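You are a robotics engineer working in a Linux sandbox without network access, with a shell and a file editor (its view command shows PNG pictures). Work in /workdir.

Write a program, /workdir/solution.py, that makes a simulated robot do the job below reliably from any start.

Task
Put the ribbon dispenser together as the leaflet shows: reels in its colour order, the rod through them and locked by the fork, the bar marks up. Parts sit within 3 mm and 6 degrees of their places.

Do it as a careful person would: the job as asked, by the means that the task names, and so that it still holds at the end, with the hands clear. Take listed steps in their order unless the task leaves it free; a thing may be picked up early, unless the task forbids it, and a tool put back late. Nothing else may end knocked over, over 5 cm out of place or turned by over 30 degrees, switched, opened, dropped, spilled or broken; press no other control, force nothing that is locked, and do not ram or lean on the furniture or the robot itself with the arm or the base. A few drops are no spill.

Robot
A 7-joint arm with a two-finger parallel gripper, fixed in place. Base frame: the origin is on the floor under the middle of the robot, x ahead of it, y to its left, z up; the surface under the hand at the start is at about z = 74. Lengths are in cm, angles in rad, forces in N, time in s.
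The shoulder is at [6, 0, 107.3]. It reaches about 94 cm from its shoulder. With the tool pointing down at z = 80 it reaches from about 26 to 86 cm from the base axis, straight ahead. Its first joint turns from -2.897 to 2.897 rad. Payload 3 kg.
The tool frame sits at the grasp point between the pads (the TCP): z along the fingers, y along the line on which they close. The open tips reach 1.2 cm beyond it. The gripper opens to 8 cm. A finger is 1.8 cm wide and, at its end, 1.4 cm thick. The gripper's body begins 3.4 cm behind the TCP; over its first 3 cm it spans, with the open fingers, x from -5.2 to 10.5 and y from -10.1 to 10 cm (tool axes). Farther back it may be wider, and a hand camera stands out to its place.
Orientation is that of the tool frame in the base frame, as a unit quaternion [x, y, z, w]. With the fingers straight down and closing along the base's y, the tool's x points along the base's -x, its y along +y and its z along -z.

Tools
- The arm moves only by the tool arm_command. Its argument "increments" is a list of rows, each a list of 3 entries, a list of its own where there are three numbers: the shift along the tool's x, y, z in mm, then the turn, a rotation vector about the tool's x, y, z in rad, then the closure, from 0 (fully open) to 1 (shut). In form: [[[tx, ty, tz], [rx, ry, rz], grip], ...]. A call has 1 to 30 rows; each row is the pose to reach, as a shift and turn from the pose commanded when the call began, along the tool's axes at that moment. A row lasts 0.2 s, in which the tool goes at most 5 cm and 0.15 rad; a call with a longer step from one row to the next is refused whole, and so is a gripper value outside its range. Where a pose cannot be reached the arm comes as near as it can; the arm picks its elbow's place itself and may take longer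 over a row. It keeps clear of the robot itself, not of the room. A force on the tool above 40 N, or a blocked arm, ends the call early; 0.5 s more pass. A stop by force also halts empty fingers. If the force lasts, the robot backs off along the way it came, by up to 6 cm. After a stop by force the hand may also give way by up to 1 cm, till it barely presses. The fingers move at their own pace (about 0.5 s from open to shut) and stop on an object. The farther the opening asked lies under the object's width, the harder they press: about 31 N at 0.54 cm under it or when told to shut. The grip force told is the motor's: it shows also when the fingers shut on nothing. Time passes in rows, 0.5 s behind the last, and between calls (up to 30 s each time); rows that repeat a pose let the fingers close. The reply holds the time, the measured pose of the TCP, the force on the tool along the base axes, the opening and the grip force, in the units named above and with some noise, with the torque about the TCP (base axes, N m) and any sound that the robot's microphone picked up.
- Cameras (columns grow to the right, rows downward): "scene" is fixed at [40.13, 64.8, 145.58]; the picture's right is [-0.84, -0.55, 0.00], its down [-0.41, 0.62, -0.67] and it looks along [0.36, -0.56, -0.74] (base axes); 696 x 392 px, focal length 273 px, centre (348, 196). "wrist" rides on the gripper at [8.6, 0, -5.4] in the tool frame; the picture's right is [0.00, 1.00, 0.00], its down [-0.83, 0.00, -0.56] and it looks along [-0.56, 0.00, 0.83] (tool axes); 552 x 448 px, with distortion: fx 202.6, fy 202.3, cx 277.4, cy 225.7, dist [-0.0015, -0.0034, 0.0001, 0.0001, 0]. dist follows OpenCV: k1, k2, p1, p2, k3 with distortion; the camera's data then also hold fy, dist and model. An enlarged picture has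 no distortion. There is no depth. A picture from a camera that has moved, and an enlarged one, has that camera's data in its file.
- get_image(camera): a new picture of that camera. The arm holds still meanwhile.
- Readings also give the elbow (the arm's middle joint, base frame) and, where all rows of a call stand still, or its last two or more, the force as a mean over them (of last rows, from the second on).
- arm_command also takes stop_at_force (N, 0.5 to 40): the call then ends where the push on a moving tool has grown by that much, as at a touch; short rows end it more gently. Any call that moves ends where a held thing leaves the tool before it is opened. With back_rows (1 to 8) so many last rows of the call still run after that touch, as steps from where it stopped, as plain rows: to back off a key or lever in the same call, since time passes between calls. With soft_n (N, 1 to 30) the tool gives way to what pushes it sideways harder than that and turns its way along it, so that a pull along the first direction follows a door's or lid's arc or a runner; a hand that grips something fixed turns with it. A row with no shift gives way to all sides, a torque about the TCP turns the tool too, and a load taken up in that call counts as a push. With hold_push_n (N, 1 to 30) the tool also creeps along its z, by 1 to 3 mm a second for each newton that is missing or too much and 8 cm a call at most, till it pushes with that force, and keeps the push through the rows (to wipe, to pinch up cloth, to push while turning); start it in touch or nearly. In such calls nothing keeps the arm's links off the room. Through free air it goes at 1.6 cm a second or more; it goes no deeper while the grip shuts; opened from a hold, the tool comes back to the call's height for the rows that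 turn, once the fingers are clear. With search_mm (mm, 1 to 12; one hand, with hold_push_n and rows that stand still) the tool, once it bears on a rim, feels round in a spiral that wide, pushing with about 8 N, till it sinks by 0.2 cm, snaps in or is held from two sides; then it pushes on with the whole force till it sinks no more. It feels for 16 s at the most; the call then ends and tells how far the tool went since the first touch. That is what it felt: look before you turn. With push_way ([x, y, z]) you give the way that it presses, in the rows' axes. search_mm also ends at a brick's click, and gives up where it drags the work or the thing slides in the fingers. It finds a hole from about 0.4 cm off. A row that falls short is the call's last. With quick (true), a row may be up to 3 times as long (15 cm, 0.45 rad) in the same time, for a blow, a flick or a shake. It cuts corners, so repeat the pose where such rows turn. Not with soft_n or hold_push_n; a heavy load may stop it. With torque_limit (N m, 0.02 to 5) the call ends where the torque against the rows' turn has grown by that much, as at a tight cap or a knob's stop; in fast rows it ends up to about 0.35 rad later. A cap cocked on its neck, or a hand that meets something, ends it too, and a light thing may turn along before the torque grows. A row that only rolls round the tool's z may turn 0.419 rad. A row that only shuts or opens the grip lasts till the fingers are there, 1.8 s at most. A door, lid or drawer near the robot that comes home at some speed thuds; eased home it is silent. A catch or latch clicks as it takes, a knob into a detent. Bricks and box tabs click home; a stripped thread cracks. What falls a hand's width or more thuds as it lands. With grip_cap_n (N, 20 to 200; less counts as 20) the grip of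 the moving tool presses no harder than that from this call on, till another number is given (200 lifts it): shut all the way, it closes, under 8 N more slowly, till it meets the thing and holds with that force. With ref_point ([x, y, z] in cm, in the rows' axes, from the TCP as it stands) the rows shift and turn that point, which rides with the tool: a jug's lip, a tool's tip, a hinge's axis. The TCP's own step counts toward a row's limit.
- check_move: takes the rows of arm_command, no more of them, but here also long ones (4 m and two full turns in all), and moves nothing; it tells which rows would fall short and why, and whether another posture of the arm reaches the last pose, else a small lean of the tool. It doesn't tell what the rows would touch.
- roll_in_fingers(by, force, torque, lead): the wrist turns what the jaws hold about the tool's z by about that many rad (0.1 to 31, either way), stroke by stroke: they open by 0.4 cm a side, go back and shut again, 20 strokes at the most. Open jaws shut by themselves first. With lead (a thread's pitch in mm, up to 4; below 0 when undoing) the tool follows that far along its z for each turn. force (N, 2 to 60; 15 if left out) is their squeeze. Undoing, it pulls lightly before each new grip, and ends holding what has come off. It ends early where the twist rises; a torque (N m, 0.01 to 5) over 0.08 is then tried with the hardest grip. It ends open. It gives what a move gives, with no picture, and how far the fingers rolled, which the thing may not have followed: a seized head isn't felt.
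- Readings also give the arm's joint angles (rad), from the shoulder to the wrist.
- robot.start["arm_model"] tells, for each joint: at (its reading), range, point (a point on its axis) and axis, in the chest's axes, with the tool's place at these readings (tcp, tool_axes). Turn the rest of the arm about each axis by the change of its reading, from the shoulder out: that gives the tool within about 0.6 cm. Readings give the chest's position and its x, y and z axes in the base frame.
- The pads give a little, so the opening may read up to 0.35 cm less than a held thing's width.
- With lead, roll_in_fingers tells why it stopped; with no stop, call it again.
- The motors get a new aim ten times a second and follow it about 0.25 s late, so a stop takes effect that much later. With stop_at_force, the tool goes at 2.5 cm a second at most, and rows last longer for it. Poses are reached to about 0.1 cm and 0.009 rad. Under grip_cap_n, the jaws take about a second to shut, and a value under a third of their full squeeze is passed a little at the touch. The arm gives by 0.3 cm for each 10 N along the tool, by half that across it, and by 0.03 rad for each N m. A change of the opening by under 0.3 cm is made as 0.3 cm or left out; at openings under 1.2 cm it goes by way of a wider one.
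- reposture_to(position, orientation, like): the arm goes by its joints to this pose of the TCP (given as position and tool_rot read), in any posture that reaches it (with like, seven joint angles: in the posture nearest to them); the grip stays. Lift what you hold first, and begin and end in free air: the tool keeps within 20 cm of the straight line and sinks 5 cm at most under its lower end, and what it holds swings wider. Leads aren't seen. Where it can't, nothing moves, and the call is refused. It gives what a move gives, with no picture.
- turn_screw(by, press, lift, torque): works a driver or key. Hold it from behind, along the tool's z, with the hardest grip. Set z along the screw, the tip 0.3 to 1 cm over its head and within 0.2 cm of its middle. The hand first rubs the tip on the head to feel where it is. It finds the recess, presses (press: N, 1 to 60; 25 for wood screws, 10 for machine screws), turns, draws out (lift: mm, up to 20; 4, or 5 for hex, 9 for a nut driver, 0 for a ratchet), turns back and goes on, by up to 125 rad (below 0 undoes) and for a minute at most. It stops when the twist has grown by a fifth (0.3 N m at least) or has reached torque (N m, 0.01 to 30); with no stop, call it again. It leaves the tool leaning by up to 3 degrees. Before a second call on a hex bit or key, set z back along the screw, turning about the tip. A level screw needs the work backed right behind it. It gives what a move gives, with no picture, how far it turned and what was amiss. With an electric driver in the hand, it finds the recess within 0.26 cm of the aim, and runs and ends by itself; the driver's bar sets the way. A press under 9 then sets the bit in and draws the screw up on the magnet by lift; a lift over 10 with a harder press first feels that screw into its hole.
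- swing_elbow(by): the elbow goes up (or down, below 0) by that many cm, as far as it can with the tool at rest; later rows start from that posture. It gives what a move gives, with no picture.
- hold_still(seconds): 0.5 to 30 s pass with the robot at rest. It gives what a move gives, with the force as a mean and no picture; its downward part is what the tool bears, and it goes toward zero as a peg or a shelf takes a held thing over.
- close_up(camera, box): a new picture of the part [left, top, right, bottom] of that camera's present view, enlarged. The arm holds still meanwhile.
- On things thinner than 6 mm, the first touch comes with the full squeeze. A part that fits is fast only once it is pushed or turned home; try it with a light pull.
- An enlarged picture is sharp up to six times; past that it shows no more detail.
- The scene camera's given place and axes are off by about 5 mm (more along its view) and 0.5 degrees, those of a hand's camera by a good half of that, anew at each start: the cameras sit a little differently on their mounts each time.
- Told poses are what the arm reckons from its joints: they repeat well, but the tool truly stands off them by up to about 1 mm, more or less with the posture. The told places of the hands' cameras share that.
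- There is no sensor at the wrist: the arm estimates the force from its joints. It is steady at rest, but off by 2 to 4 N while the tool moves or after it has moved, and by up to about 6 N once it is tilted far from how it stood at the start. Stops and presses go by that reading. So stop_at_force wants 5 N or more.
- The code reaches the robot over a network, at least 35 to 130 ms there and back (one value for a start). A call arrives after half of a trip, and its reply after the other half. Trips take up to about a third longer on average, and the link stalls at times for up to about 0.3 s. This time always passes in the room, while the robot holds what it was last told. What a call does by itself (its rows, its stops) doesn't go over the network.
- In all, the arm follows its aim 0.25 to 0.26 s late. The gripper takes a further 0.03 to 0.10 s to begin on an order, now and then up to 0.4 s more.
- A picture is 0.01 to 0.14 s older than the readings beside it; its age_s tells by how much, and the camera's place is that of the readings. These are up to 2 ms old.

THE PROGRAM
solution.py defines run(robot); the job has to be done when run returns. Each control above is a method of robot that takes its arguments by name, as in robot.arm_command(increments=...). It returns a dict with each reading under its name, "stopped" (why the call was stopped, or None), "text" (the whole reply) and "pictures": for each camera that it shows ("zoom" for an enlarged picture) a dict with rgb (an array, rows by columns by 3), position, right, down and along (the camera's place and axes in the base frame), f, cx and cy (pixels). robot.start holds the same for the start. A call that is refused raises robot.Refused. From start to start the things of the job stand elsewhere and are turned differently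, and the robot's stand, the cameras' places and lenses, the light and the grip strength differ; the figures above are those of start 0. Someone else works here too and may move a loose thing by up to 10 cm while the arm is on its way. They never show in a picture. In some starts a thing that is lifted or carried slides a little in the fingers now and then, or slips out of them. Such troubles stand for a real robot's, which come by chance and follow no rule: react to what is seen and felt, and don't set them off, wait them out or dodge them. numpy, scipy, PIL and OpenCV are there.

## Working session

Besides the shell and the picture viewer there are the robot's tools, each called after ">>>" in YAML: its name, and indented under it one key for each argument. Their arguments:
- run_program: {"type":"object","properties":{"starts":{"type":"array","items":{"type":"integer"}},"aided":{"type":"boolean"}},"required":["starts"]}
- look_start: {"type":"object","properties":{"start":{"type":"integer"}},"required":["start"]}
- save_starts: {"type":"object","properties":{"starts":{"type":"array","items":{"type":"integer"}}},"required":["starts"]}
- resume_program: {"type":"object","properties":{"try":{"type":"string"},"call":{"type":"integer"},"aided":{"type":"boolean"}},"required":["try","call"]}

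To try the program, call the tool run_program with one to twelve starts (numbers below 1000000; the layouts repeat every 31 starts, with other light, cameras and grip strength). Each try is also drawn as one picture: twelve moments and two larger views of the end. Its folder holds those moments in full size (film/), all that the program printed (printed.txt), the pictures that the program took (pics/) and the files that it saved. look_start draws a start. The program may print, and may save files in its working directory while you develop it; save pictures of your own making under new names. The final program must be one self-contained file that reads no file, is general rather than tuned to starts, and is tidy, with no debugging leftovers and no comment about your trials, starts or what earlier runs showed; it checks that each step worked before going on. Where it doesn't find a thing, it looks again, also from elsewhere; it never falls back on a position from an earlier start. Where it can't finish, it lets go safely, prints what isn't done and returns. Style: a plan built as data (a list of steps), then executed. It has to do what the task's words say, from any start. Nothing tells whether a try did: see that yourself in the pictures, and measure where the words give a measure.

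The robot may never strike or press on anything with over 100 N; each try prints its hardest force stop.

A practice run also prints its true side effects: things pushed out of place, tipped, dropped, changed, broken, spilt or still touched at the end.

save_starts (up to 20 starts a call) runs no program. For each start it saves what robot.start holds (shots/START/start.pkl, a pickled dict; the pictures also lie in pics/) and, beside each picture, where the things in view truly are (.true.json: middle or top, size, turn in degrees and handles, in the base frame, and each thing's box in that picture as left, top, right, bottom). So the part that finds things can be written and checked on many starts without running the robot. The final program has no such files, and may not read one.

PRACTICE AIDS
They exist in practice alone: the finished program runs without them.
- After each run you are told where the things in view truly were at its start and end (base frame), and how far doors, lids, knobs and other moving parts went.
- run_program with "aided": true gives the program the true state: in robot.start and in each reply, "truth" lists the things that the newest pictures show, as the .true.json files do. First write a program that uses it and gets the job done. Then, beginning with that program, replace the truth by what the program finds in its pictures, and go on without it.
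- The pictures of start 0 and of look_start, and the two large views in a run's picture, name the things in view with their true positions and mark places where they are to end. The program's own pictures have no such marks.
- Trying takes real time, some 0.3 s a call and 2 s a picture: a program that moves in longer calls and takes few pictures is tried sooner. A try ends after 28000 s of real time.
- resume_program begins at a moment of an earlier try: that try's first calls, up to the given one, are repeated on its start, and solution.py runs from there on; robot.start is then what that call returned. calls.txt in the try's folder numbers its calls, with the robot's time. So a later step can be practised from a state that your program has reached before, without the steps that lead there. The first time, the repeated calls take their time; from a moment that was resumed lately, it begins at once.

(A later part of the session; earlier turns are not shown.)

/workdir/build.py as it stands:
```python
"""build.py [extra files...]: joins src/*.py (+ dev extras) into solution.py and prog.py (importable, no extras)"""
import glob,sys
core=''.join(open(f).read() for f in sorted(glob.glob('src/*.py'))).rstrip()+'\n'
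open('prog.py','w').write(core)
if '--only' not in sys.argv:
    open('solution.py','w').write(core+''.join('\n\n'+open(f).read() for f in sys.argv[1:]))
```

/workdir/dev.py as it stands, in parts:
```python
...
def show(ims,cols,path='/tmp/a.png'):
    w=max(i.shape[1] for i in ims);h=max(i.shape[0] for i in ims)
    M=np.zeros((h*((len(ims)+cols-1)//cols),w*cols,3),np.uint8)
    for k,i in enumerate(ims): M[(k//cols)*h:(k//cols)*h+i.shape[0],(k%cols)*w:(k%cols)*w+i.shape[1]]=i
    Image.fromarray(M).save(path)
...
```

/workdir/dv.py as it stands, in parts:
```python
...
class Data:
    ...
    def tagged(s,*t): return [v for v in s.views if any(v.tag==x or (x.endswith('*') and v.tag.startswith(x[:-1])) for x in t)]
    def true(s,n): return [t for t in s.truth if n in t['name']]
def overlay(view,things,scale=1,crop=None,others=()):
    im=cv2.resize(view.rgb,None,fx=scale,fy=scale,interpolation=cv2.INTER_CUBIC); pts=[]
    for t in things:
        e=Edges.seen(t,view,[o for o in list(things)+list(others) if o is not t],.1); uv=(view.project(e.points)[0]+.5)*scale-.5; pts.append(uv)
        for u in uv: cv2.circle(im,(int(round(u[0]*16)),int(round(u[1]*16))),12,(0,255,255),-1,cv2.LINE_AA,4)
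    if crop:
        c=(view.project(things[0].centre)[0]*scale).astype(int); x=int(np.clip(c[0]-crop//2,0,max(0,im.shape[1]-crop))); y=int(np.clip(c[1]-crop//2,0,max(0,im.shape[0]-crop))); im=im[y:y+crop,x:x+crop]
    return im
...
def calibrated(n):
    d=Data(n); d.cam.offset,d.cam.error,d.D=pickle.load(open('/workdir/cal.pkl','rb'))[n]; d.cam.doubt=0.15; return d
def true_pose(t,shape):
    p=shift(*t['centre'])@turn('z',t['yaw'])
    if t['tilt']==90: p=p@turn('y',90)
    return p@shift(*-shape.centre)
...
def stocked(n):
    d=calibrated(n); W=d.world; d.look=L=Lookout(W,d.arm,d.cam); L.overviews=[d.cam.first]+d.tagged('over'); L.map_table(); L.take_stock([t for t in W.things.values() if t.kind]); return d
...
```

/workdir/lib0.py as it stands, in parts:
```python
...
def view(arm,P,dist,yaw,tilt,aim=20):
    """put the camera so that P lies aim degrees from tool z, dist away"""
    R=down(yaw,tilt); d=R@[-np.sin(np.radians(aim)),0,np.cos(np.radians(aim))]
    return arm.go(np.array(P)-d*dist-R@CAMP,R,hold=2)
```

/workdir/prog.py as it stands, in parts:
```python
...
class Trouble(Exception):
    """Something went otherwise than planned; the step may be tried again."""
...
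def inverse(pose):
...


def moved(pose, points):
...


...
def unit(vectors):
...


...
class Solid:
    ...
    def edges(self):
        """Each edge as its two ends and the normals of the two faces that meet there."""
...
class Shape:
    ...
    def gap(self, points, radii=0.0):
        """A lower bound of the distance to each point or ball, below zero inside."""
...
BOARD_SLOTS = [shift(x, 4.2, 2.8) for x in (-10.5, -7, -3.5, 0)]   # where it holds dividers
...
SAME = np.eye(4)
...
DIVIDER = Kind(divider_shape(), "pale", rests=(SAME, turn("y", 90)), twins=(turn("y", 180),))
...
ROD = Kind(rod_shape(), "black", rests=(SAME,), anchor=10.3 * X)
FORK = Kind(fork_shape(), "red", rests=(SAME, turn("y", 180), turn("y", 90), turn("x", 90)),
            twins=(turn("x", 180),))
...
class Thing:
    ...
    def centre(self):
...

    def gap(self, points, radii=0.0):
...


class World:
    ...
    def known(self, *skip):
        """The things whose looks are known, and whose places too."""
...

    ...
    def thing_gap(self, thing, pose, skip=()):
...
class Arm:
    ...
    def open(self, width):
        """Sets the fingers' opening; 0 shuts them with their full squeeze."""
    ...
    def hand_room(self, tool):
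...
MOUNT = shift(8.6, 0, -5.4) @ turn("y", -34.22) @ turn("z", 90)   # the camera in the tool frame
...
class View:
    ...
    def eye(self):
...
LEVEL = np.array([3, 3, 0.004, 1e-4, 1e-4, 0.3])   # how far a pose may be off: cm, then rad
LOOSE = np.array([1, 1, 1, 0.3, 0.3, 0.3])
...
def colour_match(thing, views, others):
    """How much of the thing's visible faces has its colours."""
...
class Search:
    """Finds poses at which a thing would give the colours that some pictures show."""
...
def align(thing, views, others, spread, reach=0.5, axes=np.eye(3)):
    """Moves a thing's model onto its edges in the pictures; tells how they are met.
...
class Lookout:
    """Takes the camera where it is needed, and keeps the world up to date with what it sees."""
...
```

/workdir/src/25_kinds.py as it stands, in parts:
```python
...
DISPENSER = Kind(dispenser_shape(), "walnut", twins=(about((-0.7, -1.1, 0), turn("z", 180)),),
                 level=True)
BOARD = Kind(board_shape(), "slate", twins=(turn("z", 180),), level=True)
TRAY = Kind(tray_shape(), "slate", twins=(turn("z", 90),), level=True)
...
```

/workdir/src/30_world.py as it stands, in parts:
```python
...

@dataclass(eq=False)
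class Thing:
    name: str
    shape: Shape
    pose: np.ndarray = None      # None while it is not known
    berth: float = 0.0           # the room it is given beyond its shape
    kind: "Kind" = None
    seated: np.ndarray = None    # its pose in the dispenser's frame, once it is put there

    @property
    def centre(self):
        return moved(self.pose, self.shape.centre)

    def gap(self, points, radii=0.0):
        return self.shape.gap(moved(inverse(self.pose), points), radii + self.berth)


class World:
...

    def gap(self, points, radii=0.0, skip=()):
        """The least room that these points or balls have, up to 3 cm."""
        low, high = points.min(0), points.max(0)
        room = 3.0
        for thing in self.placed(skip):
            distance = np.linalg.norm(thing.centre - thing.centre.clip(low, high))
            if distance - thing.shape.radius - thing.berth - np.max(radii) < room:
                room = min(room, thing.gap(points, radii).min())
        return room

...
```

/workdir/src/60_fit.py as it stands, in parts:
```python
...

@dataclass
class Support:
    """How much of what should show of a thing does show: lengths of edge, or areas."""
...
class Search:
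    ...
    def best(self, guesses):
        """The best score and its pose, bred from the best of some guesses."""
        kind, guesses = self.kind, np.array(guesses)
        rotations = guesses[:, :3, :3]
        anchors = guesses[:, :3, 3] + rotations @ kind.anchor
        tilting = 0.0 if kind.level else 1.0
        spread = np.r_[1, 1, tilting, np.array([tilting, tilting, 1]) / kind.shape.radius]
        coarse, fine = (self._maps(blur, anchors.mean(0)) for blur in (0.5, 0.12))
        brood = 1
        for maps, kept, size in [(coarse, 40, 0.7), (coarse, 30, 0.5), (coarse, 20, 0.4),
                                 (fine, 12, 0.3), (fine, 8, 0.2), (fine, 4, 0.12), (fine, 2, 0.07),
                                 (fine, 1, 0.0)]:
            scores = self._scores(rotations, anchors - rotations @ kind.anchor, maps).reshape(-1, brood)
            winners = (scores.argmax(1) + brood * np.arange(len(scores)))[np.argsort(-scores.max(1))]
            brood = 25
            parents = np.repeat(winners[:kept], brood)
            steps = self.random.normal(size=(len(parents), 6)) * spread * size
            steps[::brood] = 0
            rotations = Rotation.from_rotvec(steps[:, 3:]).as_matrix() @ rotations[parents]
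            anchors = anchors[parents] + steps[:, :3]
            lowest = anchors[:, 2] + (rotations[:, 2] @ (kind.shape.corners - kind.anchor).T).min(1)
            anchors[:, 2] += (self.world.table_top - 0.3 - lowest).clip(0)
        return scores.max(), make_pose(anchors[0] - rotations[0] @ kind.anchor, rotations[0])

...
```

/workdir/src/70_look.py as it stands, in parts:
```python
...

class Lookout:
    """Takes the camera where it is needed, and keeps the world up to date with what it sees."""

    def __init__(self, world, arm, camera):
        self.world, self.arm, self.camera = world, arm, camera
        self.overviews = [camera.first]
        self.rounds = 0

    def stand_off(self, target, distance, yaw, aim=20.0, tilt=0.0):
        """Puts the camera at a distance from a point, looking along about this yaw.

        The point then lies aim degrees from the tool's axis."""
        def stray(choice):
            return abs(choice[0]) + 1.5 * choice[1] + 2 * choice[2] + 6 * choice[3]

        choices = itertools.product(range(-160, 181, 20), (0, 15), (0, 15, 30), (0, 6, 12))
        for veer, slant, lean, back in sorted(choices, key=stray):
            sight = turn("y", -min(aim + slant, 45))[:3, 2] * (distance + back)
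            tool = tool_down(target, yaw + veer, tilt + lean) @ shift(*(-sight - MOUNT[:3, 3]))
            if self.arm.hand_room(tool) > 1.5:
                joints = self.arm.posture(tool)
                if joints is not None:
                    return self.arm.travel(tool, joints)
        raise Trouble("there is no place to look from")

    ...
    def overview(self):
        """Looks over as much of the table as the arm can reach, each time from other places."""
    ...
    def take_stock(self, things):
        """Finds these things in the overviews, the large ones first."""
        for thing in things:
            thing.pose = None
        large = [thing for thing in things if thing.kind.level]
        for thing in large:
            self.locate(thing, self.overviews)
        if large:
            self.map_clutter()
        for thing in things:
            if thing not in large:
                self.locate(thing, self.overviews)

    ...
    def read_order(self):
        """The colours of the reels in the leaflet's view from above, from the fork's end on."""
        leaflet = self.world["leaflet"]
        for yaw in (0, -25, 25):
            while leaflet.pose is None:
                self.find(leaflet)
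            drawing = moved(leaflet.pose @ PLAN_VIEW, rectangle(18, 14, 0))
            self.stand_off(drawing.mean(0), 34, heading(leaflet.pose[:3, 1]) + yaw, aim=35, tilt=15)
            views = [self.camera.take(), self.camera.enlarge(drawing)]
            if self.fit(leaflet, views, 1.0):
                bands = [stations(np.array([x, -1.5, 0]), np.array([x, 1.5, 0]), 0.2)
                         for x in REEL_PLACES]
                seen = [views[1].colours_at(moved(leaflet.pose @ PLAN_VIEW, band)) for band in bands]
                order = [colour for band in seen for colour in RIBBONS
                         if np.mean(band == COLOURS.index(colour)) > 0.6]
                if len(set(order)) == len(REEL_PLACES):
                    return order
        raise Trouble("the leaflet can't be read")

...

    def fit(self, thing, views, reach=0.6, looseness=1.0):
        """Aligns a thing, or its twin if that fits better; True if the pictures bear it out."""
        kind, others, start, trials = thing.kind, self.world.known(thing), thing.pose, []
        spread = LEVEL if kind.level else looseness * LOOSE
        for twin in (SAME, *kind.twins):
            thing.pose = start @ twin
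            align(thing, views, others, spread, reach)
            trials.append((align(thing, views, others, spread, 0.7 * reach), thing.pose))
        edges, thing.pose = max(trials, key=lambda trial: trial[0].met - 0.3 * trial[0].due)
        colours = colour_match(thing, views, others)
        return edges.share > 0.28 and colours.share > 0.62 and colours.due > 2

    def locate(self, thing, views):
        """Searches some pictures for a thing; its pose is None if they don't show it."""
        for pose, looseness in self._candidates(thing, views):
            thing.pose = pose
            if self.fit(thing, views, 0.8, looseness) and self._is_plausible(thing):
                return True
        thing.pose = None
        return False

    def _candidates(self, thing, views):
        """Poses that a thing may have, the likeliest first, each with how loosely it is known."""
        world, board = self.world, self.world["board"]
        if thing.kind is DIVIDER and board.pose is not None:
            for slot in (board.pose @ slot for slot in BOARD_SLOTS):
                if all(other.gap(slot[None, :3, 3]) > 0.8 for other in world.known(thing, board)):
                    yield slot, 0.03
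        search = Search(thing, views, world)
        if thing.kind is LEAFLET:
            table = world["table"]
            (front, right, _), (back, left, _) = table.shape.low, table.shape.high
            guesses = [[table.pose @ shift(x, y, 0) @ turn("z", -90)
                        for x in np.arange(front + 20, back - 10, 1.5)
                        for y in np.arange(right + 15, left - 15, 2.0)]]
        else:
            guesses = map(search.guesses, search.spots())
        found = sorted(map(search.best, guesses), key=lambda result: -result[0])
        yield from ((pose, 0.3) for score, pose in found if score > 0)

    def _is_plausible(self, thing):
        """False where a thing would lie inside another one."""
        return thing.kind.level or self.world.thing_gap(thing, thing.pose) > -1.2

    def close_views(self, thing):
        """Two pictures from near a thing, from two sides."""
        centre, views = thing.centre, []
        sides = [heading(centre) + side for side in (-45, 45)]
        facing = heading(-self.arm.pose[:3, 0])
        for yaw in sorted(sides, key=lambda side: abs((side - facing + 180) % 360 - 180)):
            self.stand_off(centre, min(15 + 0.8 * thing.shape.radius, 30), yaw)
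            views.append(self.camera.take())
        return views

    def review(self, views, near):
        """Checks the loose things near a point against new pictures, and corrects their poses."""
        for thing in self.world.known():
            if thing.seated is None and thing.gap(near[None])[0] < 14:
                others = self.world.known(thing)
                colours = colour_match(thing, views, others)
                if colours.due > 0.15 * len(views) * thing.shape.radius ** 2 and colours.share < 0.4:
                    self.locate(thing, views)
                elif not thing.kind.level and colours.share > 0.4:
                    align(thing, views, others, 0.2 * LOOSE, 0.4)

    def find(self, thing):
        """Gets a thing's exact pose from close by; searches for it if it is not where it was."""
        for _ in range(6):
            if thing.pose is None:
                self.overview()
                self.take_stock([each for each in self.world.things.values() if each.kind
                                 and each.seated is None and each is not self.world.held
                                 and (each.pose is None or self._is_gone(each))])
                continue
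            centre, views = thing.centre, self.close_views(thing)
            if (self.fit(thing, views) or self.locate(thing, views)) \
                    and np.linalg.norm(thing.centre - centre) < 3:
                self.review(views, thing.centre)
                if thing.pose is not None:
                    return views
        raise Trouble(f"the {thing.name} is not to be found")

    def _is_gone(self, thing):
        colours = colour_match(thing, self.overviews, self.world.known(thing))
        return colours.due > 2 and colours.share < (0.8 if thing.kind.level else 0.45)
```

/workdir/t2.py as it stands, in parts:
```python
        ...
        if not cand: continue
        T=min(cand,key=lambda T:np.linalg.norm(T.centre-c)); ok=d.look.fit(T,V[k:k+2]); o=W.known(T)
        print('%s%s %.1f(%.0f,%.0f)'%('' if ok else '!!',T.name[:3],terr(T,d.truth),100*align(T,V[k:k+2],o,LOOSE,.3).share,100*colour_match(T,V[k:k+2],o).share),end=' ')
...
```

```bash
cd /workdir && python3 - <<'E'
s=open('src/70_look.py').read()
a=s.index('    def fit('); b=s.index('        search = Search(thing, views, world)')
s=s[:a]+'''    def fit(self, thing, views, reach=0.6, looseness=1.0):
        """Aligns a thing, or its twin if that fits better; tells how well, 0 if not at all."""
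        kind, others, start, trials = thing.kind, self.world.known(thing), thing.pose, []
        spread = LEVEL if kind.level else looseness * LOOSE
        for twin in (SAME, *kind.twins):
            thing.pose = start @ twin
            align(thing, views, others, spread, reach)
            trials.append((align(thing, views, others, spread, 0.7 * reach), thing.pose))
        edges, thing.pose = max(trials, key=lambda trial: trial[0].met - 0.3 * trial[0].due)
        colours = colour_match(thing, views, others)
        apart_from_others = kind.level or self.world.thing_gap(thing, thing.pose) > -1.2
        seen = edges.share > 0.28 and colours.share > 0.62 and colours.due > 2
        return edges.share * colours.share ** 3 if seen and apart_from_others else 0.0

    def locate(self, thing, views):
        """Searches some pictures for a thing; its pose is None if they don't show it."""
        best = 0.0, None
        for pose, looseness, likelihood in self._candidates(thing, views):
            if likelihood > best[0]:
                thing.pose = pose
                quality = likelihood * self.fit(thing, views, 0.8, looseness)
                best = (quality, thing.pose) if quality > best[0] else best
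        thing.pose = best[1]
        return thing.pose is not None

    def _candidates(self, thing, views):
        """Poses that a thing may have, each with how loosely it is known and how likely it is."""
        world, board, last = self.world, self.world["board"], thing.pose
        if last is not None:
            yield last, 0.3, 1.0
        elif thing.kind is DIVIDER and board.pose is not None:
            for rank, slot in enumerate(board.pose @ slot for slot in BOARD_SLOTS):
                if all(other.gap(slot[None, :3, 3]) > 0.8 for other in world.known(thing, board)):
                    yield slot, 0.03, 100 * 0.4 ** rank
'''+s[b:]
a=s.index('        found = sorted(map(search.best'); b=s.index('    def close_views')
s=s[:a]+'''        found = sorted(map(search.best, guesses), key=lambda result: -result[0])
        for score, pose in found:
            if score > 0:
                yield pose, 0.3, 0.95 * score / found[0][0]

'''+s[b:]
s=s.replace('''            if (self.fit(thing, views) or self.locate(thing, views)) \\
                    and np.linalg.norm(thing.centre - centre) < 3:''','''            if self.locate(thing, views) and np.linalg.norm(thing.centre - centre) < 3:''')
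open('src/70_look.py','w').write(s)
E
sed -i 's/ok=d.look.fit(T,V\[k:k+2\]); o=W.known(T)/p0=T.pose; ok=d.look.locate(T,V[k:k+2]); T.pose=T.pose if ok else p0; o=W.known(T)/' t2.py; python3 build.py --only; python3 t2.py
```

```text
0 {'yellow reel': 99.0} 18s | for 0.3(58,94) rod 0.3(65,90) div 0.0(71,98) bar 0.1(78,100) gre 0.1(52,96) red 0.2(56,89) pin 0.1(59,94) 
1 {'red reel': 0.7} 16s | for 0.2(60,98) rod 0.3(70,100) div 0.1(78,100) bar 0.1(74,100) yel 0.1(54,92) gre 0.1(61,89) red 0.1(61,93) 
3 {'red reel': 0.6} 17s | for 0.1(60,98) rod 0.8(70,86) div 0.2(77,100) bar 0.1(74,98) gre 0.1(65,93) red 0.1(67,95) pin 0.1(66,98) 
4 {'rod': 0.7} 24s | for 0.1(55,100) rod 0.7(64,98) div 0.1(78,94) bar 0.2(82,100) gre 0.0(64,93) yel 0.1(57,90) red 0.1(57,94) 
6 {'yellow reel': 0.6} 20s | for 0.2(68,100) rod 0.8(65,98) div 0.1(79,93) bar 0.2(83,100) yel 0.0(62,96) gre 0.0(71,94) blu 0.0(67,96) 
7 {'fork': 0.8} 23s | for 0.5(47,95) rod 0.1(71,98) div 0.2(73,100) bar 0.2(73,98) gre 0.1(65,91) pin 0.1(66,95) red 0.1(62,86) 
10 {'rod': 2.2} 19s | for 0.4(58,97) rod 0.3(69,99) div 0.0(78,99) bar 0.1(79,100) yel 0.0(56,93) red 0.1(57,91) pin 0.1(57,97) 
11 {'bar': 2.7, 'yellow reel': 1.2} 21s | for 0.1(63,98) rod 0.7(64,84) div 0.0(78,97) bar 0.1(73,99) red 0.1(60,93) pin 0.1(64,100) yel 0.2(54,92) 
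12 {'bar': 1.7} 21s | for 0.3(49,91) rod 0.3(71,100) div 0.1(81,100) bar 0.2(78,100) pin 0.1(66,92) yel 0.0(58,93) gre 0.0(61,90) 
13 {'fork': 1.3} 22s | for 0.3(63,98) rod 0.3(64,99) div 0.1(77,92) bar 0.2(83,100) gre 0.1(63,91) red 0.1(60,90) pin 0.2(64,98) 
14 {'bar': 1.6, 'red reel': 55.8, 'rod': 0.6, 'fork': 62.6} 16s | !!for 62.6(0,0) rod 0.6(66,99) div 0.1(74,92) bar 0.2(81,100) gre 0.1(59,92) pur 0.1(60,99) pin 0.2(59,97) 
19 {'yellow reel': 0.6} 15s | for 0.1(58,98) rod 0.2(72,97) div 0.1(78,99) bar 0.2(72,100) yel 0.0(57,92) gre 0.1(58,90) red 0.1(58,91) 
```

```bash
cd /workdir && cat > /tmp/q2.py <<'E'
import sys; sys.path.insert(0,'/workdir')
from dv import *
of=Lookout.fit
def fit(s,T,V,*a):
    r=of(s,T,V,*a)
    if T.name in watch: o=s.world.known(T); c=colour_match(T,V,o); print(T.name,T.centre.round(1),'%.2f'%r,'e%.2f c%.2f/%.0f gap %.1f'%(align(Thing('',T.shape,T.pose),V,o,LOOSE,.5).share,c.share,c.due,s.world.thing_gap(T,T.pose)))
    return r
Lookout.fit=fit
watch=['red reel']; d=stocked(14); print([t['centre'] for t in d.true('n reel')])
watch=['yellow reel']; d=stocked(0); print([t['centre'] for t in d.true('n reel')]); watch=[]
ims=[]
for n,name,k in((4,'reel rod',ROD),(6,'reel rod',ROD),(13,'reel rod',ROD),(7,'locking fork',FORK),(12,'locking fork',FORK),(10,'locking fork',FORK)):
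    d=calibrated(n); V=d.tagged(name); t=d.true(name)[0]; T=Thing('',k.shape,true_pose(t,k.shape)); s=align(T,V,[],LOOSE*.3,.5); s=align(T,V,[],LOOSE*.3,.3)
    print(n,t,moved(inverse(T.pose),t['centre']).round(2),'%.2f'%s.share)
    if k is FORK: ims+=[overlay(v,[T],4,crop=330) for v in V]
show(ims,6)
E
python3 /tmp/q2.py
```

```text
red reel [23.2 64.9 77. ] 0.25 e0.56 c0.76/47 gap -0.2
red reel [76.4 31.3 75.7] 0.42 e0.60 c0.89/30 gap -1.0
[[23.1, 64.8, 77.2], [34.0, 67.5, 77.2], [25.8, 75.7, 77.2], [17.7, 79.9, 75.1], [29.9, 71.6, 77.2], [27.2, 60.7, 77.2]]
yellow reel [66.  54.6 76.2] 0.00 e0.44 c0.60/34 gap 0.3
yellow reel [61.5 42.7 75. ] 0.00 e0.28 c0.09/32 gap -0.5
[[57.2, 39.5, 77.2], [66.8, 33.7, 77.2], [66.7, 54.7, 75.1], [57.2, 45.3, 77.2], [66.8, 39.5, 77.2], [57.2, 33.7, 77.2]]
4 {'name': 'reel rod', 'centre': [66.2, 32.2, 76.8], 'size': [23.4, 2.4, 2.4], 'yaw': -47.0, 'tilt': 0, 'foot_top_z': [75.6, 78.0]} [-0.03 -0.19  0.27] 0.63
6 {'name': 'reel rod', 'centre': [65.8, -24.5, 76.8], 'size': [23.4, 2.4, 2.4], 'yaw': -92.0, 'tilt': 0, 'foot_top_z': [75.6, 78.0]} [ 0.03 -0.11  0.55] 0.64
13 {'name': 'reel rod', 'centre': [65.2, -34.6, 76.8], 'size': [23.4, 2.4, 2.4], 'yaw': -94.0, 'tilt': 0, 'foot_top_z': [75.6, 78.0]} [-0.01 -0.18  0.2 ] 0.64
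7 {'name': 'locking fork', 'centre': [70.9, -42.5, 77.2], 'size': [1.3, 2.4, 5.2], 'yaw': 169.0, 'tilt': 0, 'foot_top_z': [74.6, 79.8]} [ 0.25 -0.12  0.32] 0.49
12 {'name': 'locking fork', 'centre': [75.5, -29.8, 77.4], 'size': [1.3, 2.4, 5.2], 'yaw': -85.0, 'tilt': 0, 'foot_top_z': [74.8, 80.0]} [0.14 0.18 0.14] 0.41
10 {'name': 'locking fork', 'centre': [75.8, 36.2, 77.4], 'size': [1.3, 2.4, 5.2], 'yaw': -38.0, 'tilt': 0, 'foot_top_z': [74.8, 80.0]} [-0.11 -0.49  0.36] 0.48
```

View /tmp/a.png

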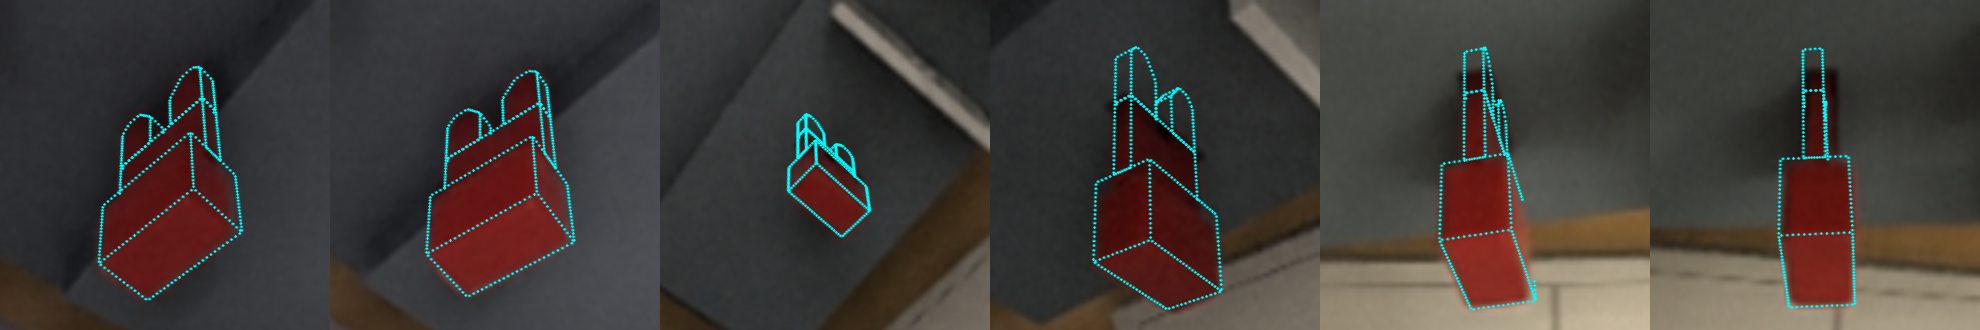

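```bash
cd /workdir && python3 - <<'E'
s=open('src/30_world.py').read()
s=s.replace('''    def gap(self, points, radii=0.0, skip=()):''','''    def depth(self, points):
        """How far points lie below the table's top, or below a plate that stands on it."""
        floor = np.full(points.shape[:-1], self.table_top)
        for thing in self.known():
            if thing.kind in (DISPENSER, BOARD, TRAY):
                plate = thing.shape.solids[0].corners
                local = moved(inverse(thing.pose), points)[..., :2]
                over = np.all((local > plate.min(0)[:2] + 0.3) & (local < plate.max(0)[:2] - 0.3), -1)
                floor[over] = self.table_top + plate[:, 2].max()
        return floor - points[..., 2]

    def gap(self, points, radii=0.0, skip=()):''')
s=s.replace('''    seated: np.ndarray = None    # its pose in the dispenser's frame, once it is put there
''','''    seated: np.ndarray = None    # its pose in the dispenser's frame, once it is put there
    not_at: list = field(default_factory=list)   # places where a look-alike proved to be
''')
open('src/30_world.py','w').write(s)
s=open('src/25_kinds.py').read()
s=s.replace("@dataclass\nclass Kind","@dataclass(eq=False)\nclass Kind")
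open('src/25_kinds.py','w').write(s)
s=open('src/60_fit.py').read()
s=s.replace('''            lowest = anchors[:, 2] + (rotations[:, 2] @ (kind.shape.corners - kind.anchor).T).min(1)
            anchors[:, 2] += (self.world.table_top - 0.3 - lowest).clip(0)
''','''            corners = (kind.shape.corners - kind.anchor) @ rotations.transpose(0, 2, 1)
            anchors[:, 2] += tilting * (self.world.depth(corners + anchors[:, None]).max(1) - 0.25).clip(0)
''')
open('src/60_fit.py','w').write(s)
s=open('src/70_look.py').read()
s=s.replace('''        apart_from_others = kind.level or self.world.thing_gap(thing, thing.pose) > -1.2
        seen = edges.share > 0.28 and colours.share > 0.62 and colours.due > 2
        return edges.share * colours.share ** 3 if seen and apart_from_others else 0.0

    def locate(self, thing, views):
        """Searches some pictures for a thing; its pose is None if they don't show it."""
        best = 0.0, None
        for pose, looseness, likelihood in self._candidates(thing, views):
            if likelihood > best[0]:
                thing.pose = pose
                quality = likelihood * self.fit(thing, views, 0.8, looseness)
                best = (quality, thing.pose) if quality > best[0] else best
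''','''        sunk = 0 if kind.level else self.world.depth(moved(thing.pose, thing.shape.corners)).max()
        return (colours.due > 2) * edges.share * colours.share ** 3 / (1 + max(sunk / 0.7, 0) ** 4)

    def locate(self, thing, views, least=SEEN):
        """Searches some pictures for a thing; its pose is None if they don't show it."""
        best = 0.0, None
        for pose, looseness, likelihood in self._candidates(thing, views):
            if likelihood > best[0]:
                thing.pose = pose
                quality = self.fit(thing, views, 0.8, looseness)
                if quality > (SEEN if likelihood > 1 else least) and likelihood * quality > best[0]:
                    best = likelihood * quality, thing.pose
''')
s=s.replace("tells how well, 0 if not at all.","tells how well, from 0 to 1.")
s=s.replace("self.locate(thing, self.overviews)","self.locate(thing, self.overviews, GLIMPSED)")
s=s.replace('''class Lookout:''','''GLIMPSED, SEEN = 0.04, 0.17   # how well a thing has to fit: from afar, and from close by


class Lookout:''')
s=s.replace('''        for score, pose in found:
            if score > 0:
                yield pose, 0.3, 0.95 * score / found[0][0]
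''','''        found = [(score, pose) for score, pose in found if score > 0 and all(
            np.linalg.norm(moved(pose, thing.shape.centre) - place) > 2 for place in thing.not_at)]
        yield from ((pose, 0.3, 0.95 * (score / found[0][0]) ** 2) for score, pose in found)
''')
s=s.replace("if self.fit(leaflet, views, 1.0):","if self.fit(leaflet, views, 1.0) > SEEN:")
s=s.replace('''aim=20.0, tilt=0.0):
        """Puts the camera at a distance from a point, looking along about this yaw.

        The point then lies aim degrees from the tool's axis."""''','''aim=20.0, tilt=0.0, unlike=()):
        """Puts the camera at a distance from a point, looking along about this yaw.

        The point then lies aim degrees from the tool's axis, and is seen from another side
        than in the views that it is to be unlike."""''')
s=s.replace('''            if self.arm.hand_room(tool) > 1.5:
''','''            ray = unit(target - (tool @ MOUNT)[:3, 3])
            if all(ray @ unit(target - view.eye[:3, 3]) < 0.9 for view in unlike) \\
                    and self.arm.hand_room(tool) > 1.5:
''')
s=s.replace("            self.stand_off(centre, min(15 + 0.8 * thing.shape.radius, 30), yaw)\n","            self.stand_off(centre, min(14 + 0.8 * thing.shape.radius, 30), yaw, 25, unlike=views)\n")
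a=s.index('    def find(self'); b=s.index('    def _is_gone')
s=s[:a]+'''    def find(self, thing):
        """Gets a thing's exact pose from close by; searches for it if it is not where it was."""
        world = self.world
        for _ in range(8):
            if thing.pose is None:
                self.overview()
                self.take_stock([each for each in world.things.values()
                                 if each.kind and each.seated is None and each is not world.held
                                 and (each.kind.tell == thing.kind.tell or self._is_gone(each))])
                continue
            centre, views = thing.centre, self.close_views(thing)
            if not self.locate(thing, views):
                thing.not_at.append(centre)
            elif np.linalg.norm(thing.centre - centre) < 3:
                thing.not_at.clear()
                self.review(views, thing)
                return views
        thing.not_at.clear()
        raise Trouble(f"the {thing.name} is not to be found")

'''+s[b:]
s=s.replace('''    def _is_gone(self, thing):
''','''    def _is_gone(self, thing):
        if thing.pose is None:
            return True
''')
s=s.replace('''    def review(self, views, near):
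        """Checks the loose things near a point against new pictures, and corrects their poses."""
        for thing in self.world.known():
            if thing.seated is None and thing.gap(near[None])[0] < 14:''','''    def review(self, views, near):
        """Checks the loose things near another one against new pictures, and corrects them."""
        for thing in self.world.known(near):
            if thing.seated is None and thing.gap(near.centre[None])[0] < 14:''')
s=s.replace("colours.share < (0.8 if thing.kind.level else 0.45)","colours.share < (0.85 if thing.kind.level else 0.55)")
s=s.replace("and colours.share < 0.4:","and colours.share < 0.5:").replace("colours.share > 0.4:","colours.share > 0.5:")
open('src/70_look.py','w').write(s)
E
python3 build.py --only; python3 t2.py | cut -c1-200
```

```text
0 {'fork': 1.7} 17s | for 0.3(55,91) rod 0.3(67,91) div 0.0(71,98) bar 0.1(78,100) yel 0.0(52,91) red 0.2(56,89) pin 0.2(59,96) 
1 {} 18s | for 0.2(60,98) rod 0.3(70,99) div 0.1(78,100) bar 0.1(74,100) yel 0.1(54,93) gre 0.1(61,91) red 0.1(62,91) 
3 {} 18s | for 0.1(60,98) !!rod 0.1(72,85) div 0.2(77,100) bar 0.1(76,99) gre 0.1(65,93) red 0.1(69,93) pin 0.1(66,96) 
4 {'yellow reel': 0.9} 23s | for 0.1(55,100) rod 0.3(64,99) div 0.1(78,94) bar 0.2(82,100) gre 0.0(63,90) yel 0.1(57,92) red 0.1(58,90) 
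6 {'yellow reel': 0.6} 18s | for 0.2(68,100) rod 0.7(66,98) div 0.1(79,93) bar 0.1(79,100) yel 0.0(62,97) gre 0.0(71,94) blu 0.0(67,96) 
7 {} 23s | for 0.5(47,94) rod 0.1(70,98) div 0.2(73,100) bar 0.2(73,98) gre 0.1(65,92) pin 0.1(66,95) red 0.1(62,88) 
10 {'rod': 2.0} 17s | for 0.6(62,95) rod 0.3(69,99) div 0.0(78,99) bar 0.1(79,100) yel 0.0(56,92) red 0.1(56,90) pin 0.1(57,97) 
11 {'bar': 2.7, 'green reel': 0.8} 18s | for 0.1(63,98) rod 0.8(60,90) div 0.0(78,97) bar 0.1(74,99) red 0.1(60,94) pin 0.1(63,99) yel 0.2(54,94) 
12 {'bar': 1.7} 19s | for 0.3(49,91) rod 0.3(68,100) div 0.1(81,100) bar 0.2(78,100) pin 0.1(66,92) yel 0.0(57,93) gre 0.0(62,90) 
13 {} 21s | for 0.2(63,97) rod 0.3(64,99) div 0.1(77,92) bar 0.2(83,100) gre 0.1(63,91) red 0.1(60,88) pin 0.2(63,97) 
14 {'bar': 1.6} 18s | for 0.2(62,98) rod 0.3(64,99) div 0.1(74,92) bar 0.2(81,100) gre 0.1(58,92) red 0.0(58,89) pin 0.2(59,97) 
19 {'yellow reel': 2.2} 18s | for 0.1(58,98) rod 0.2(72,97) div 0.1(78,99) bar 0.2(72,100) yel 0.0(56,92) gre 0.1(58,91) red 0.1(59,91) 
```

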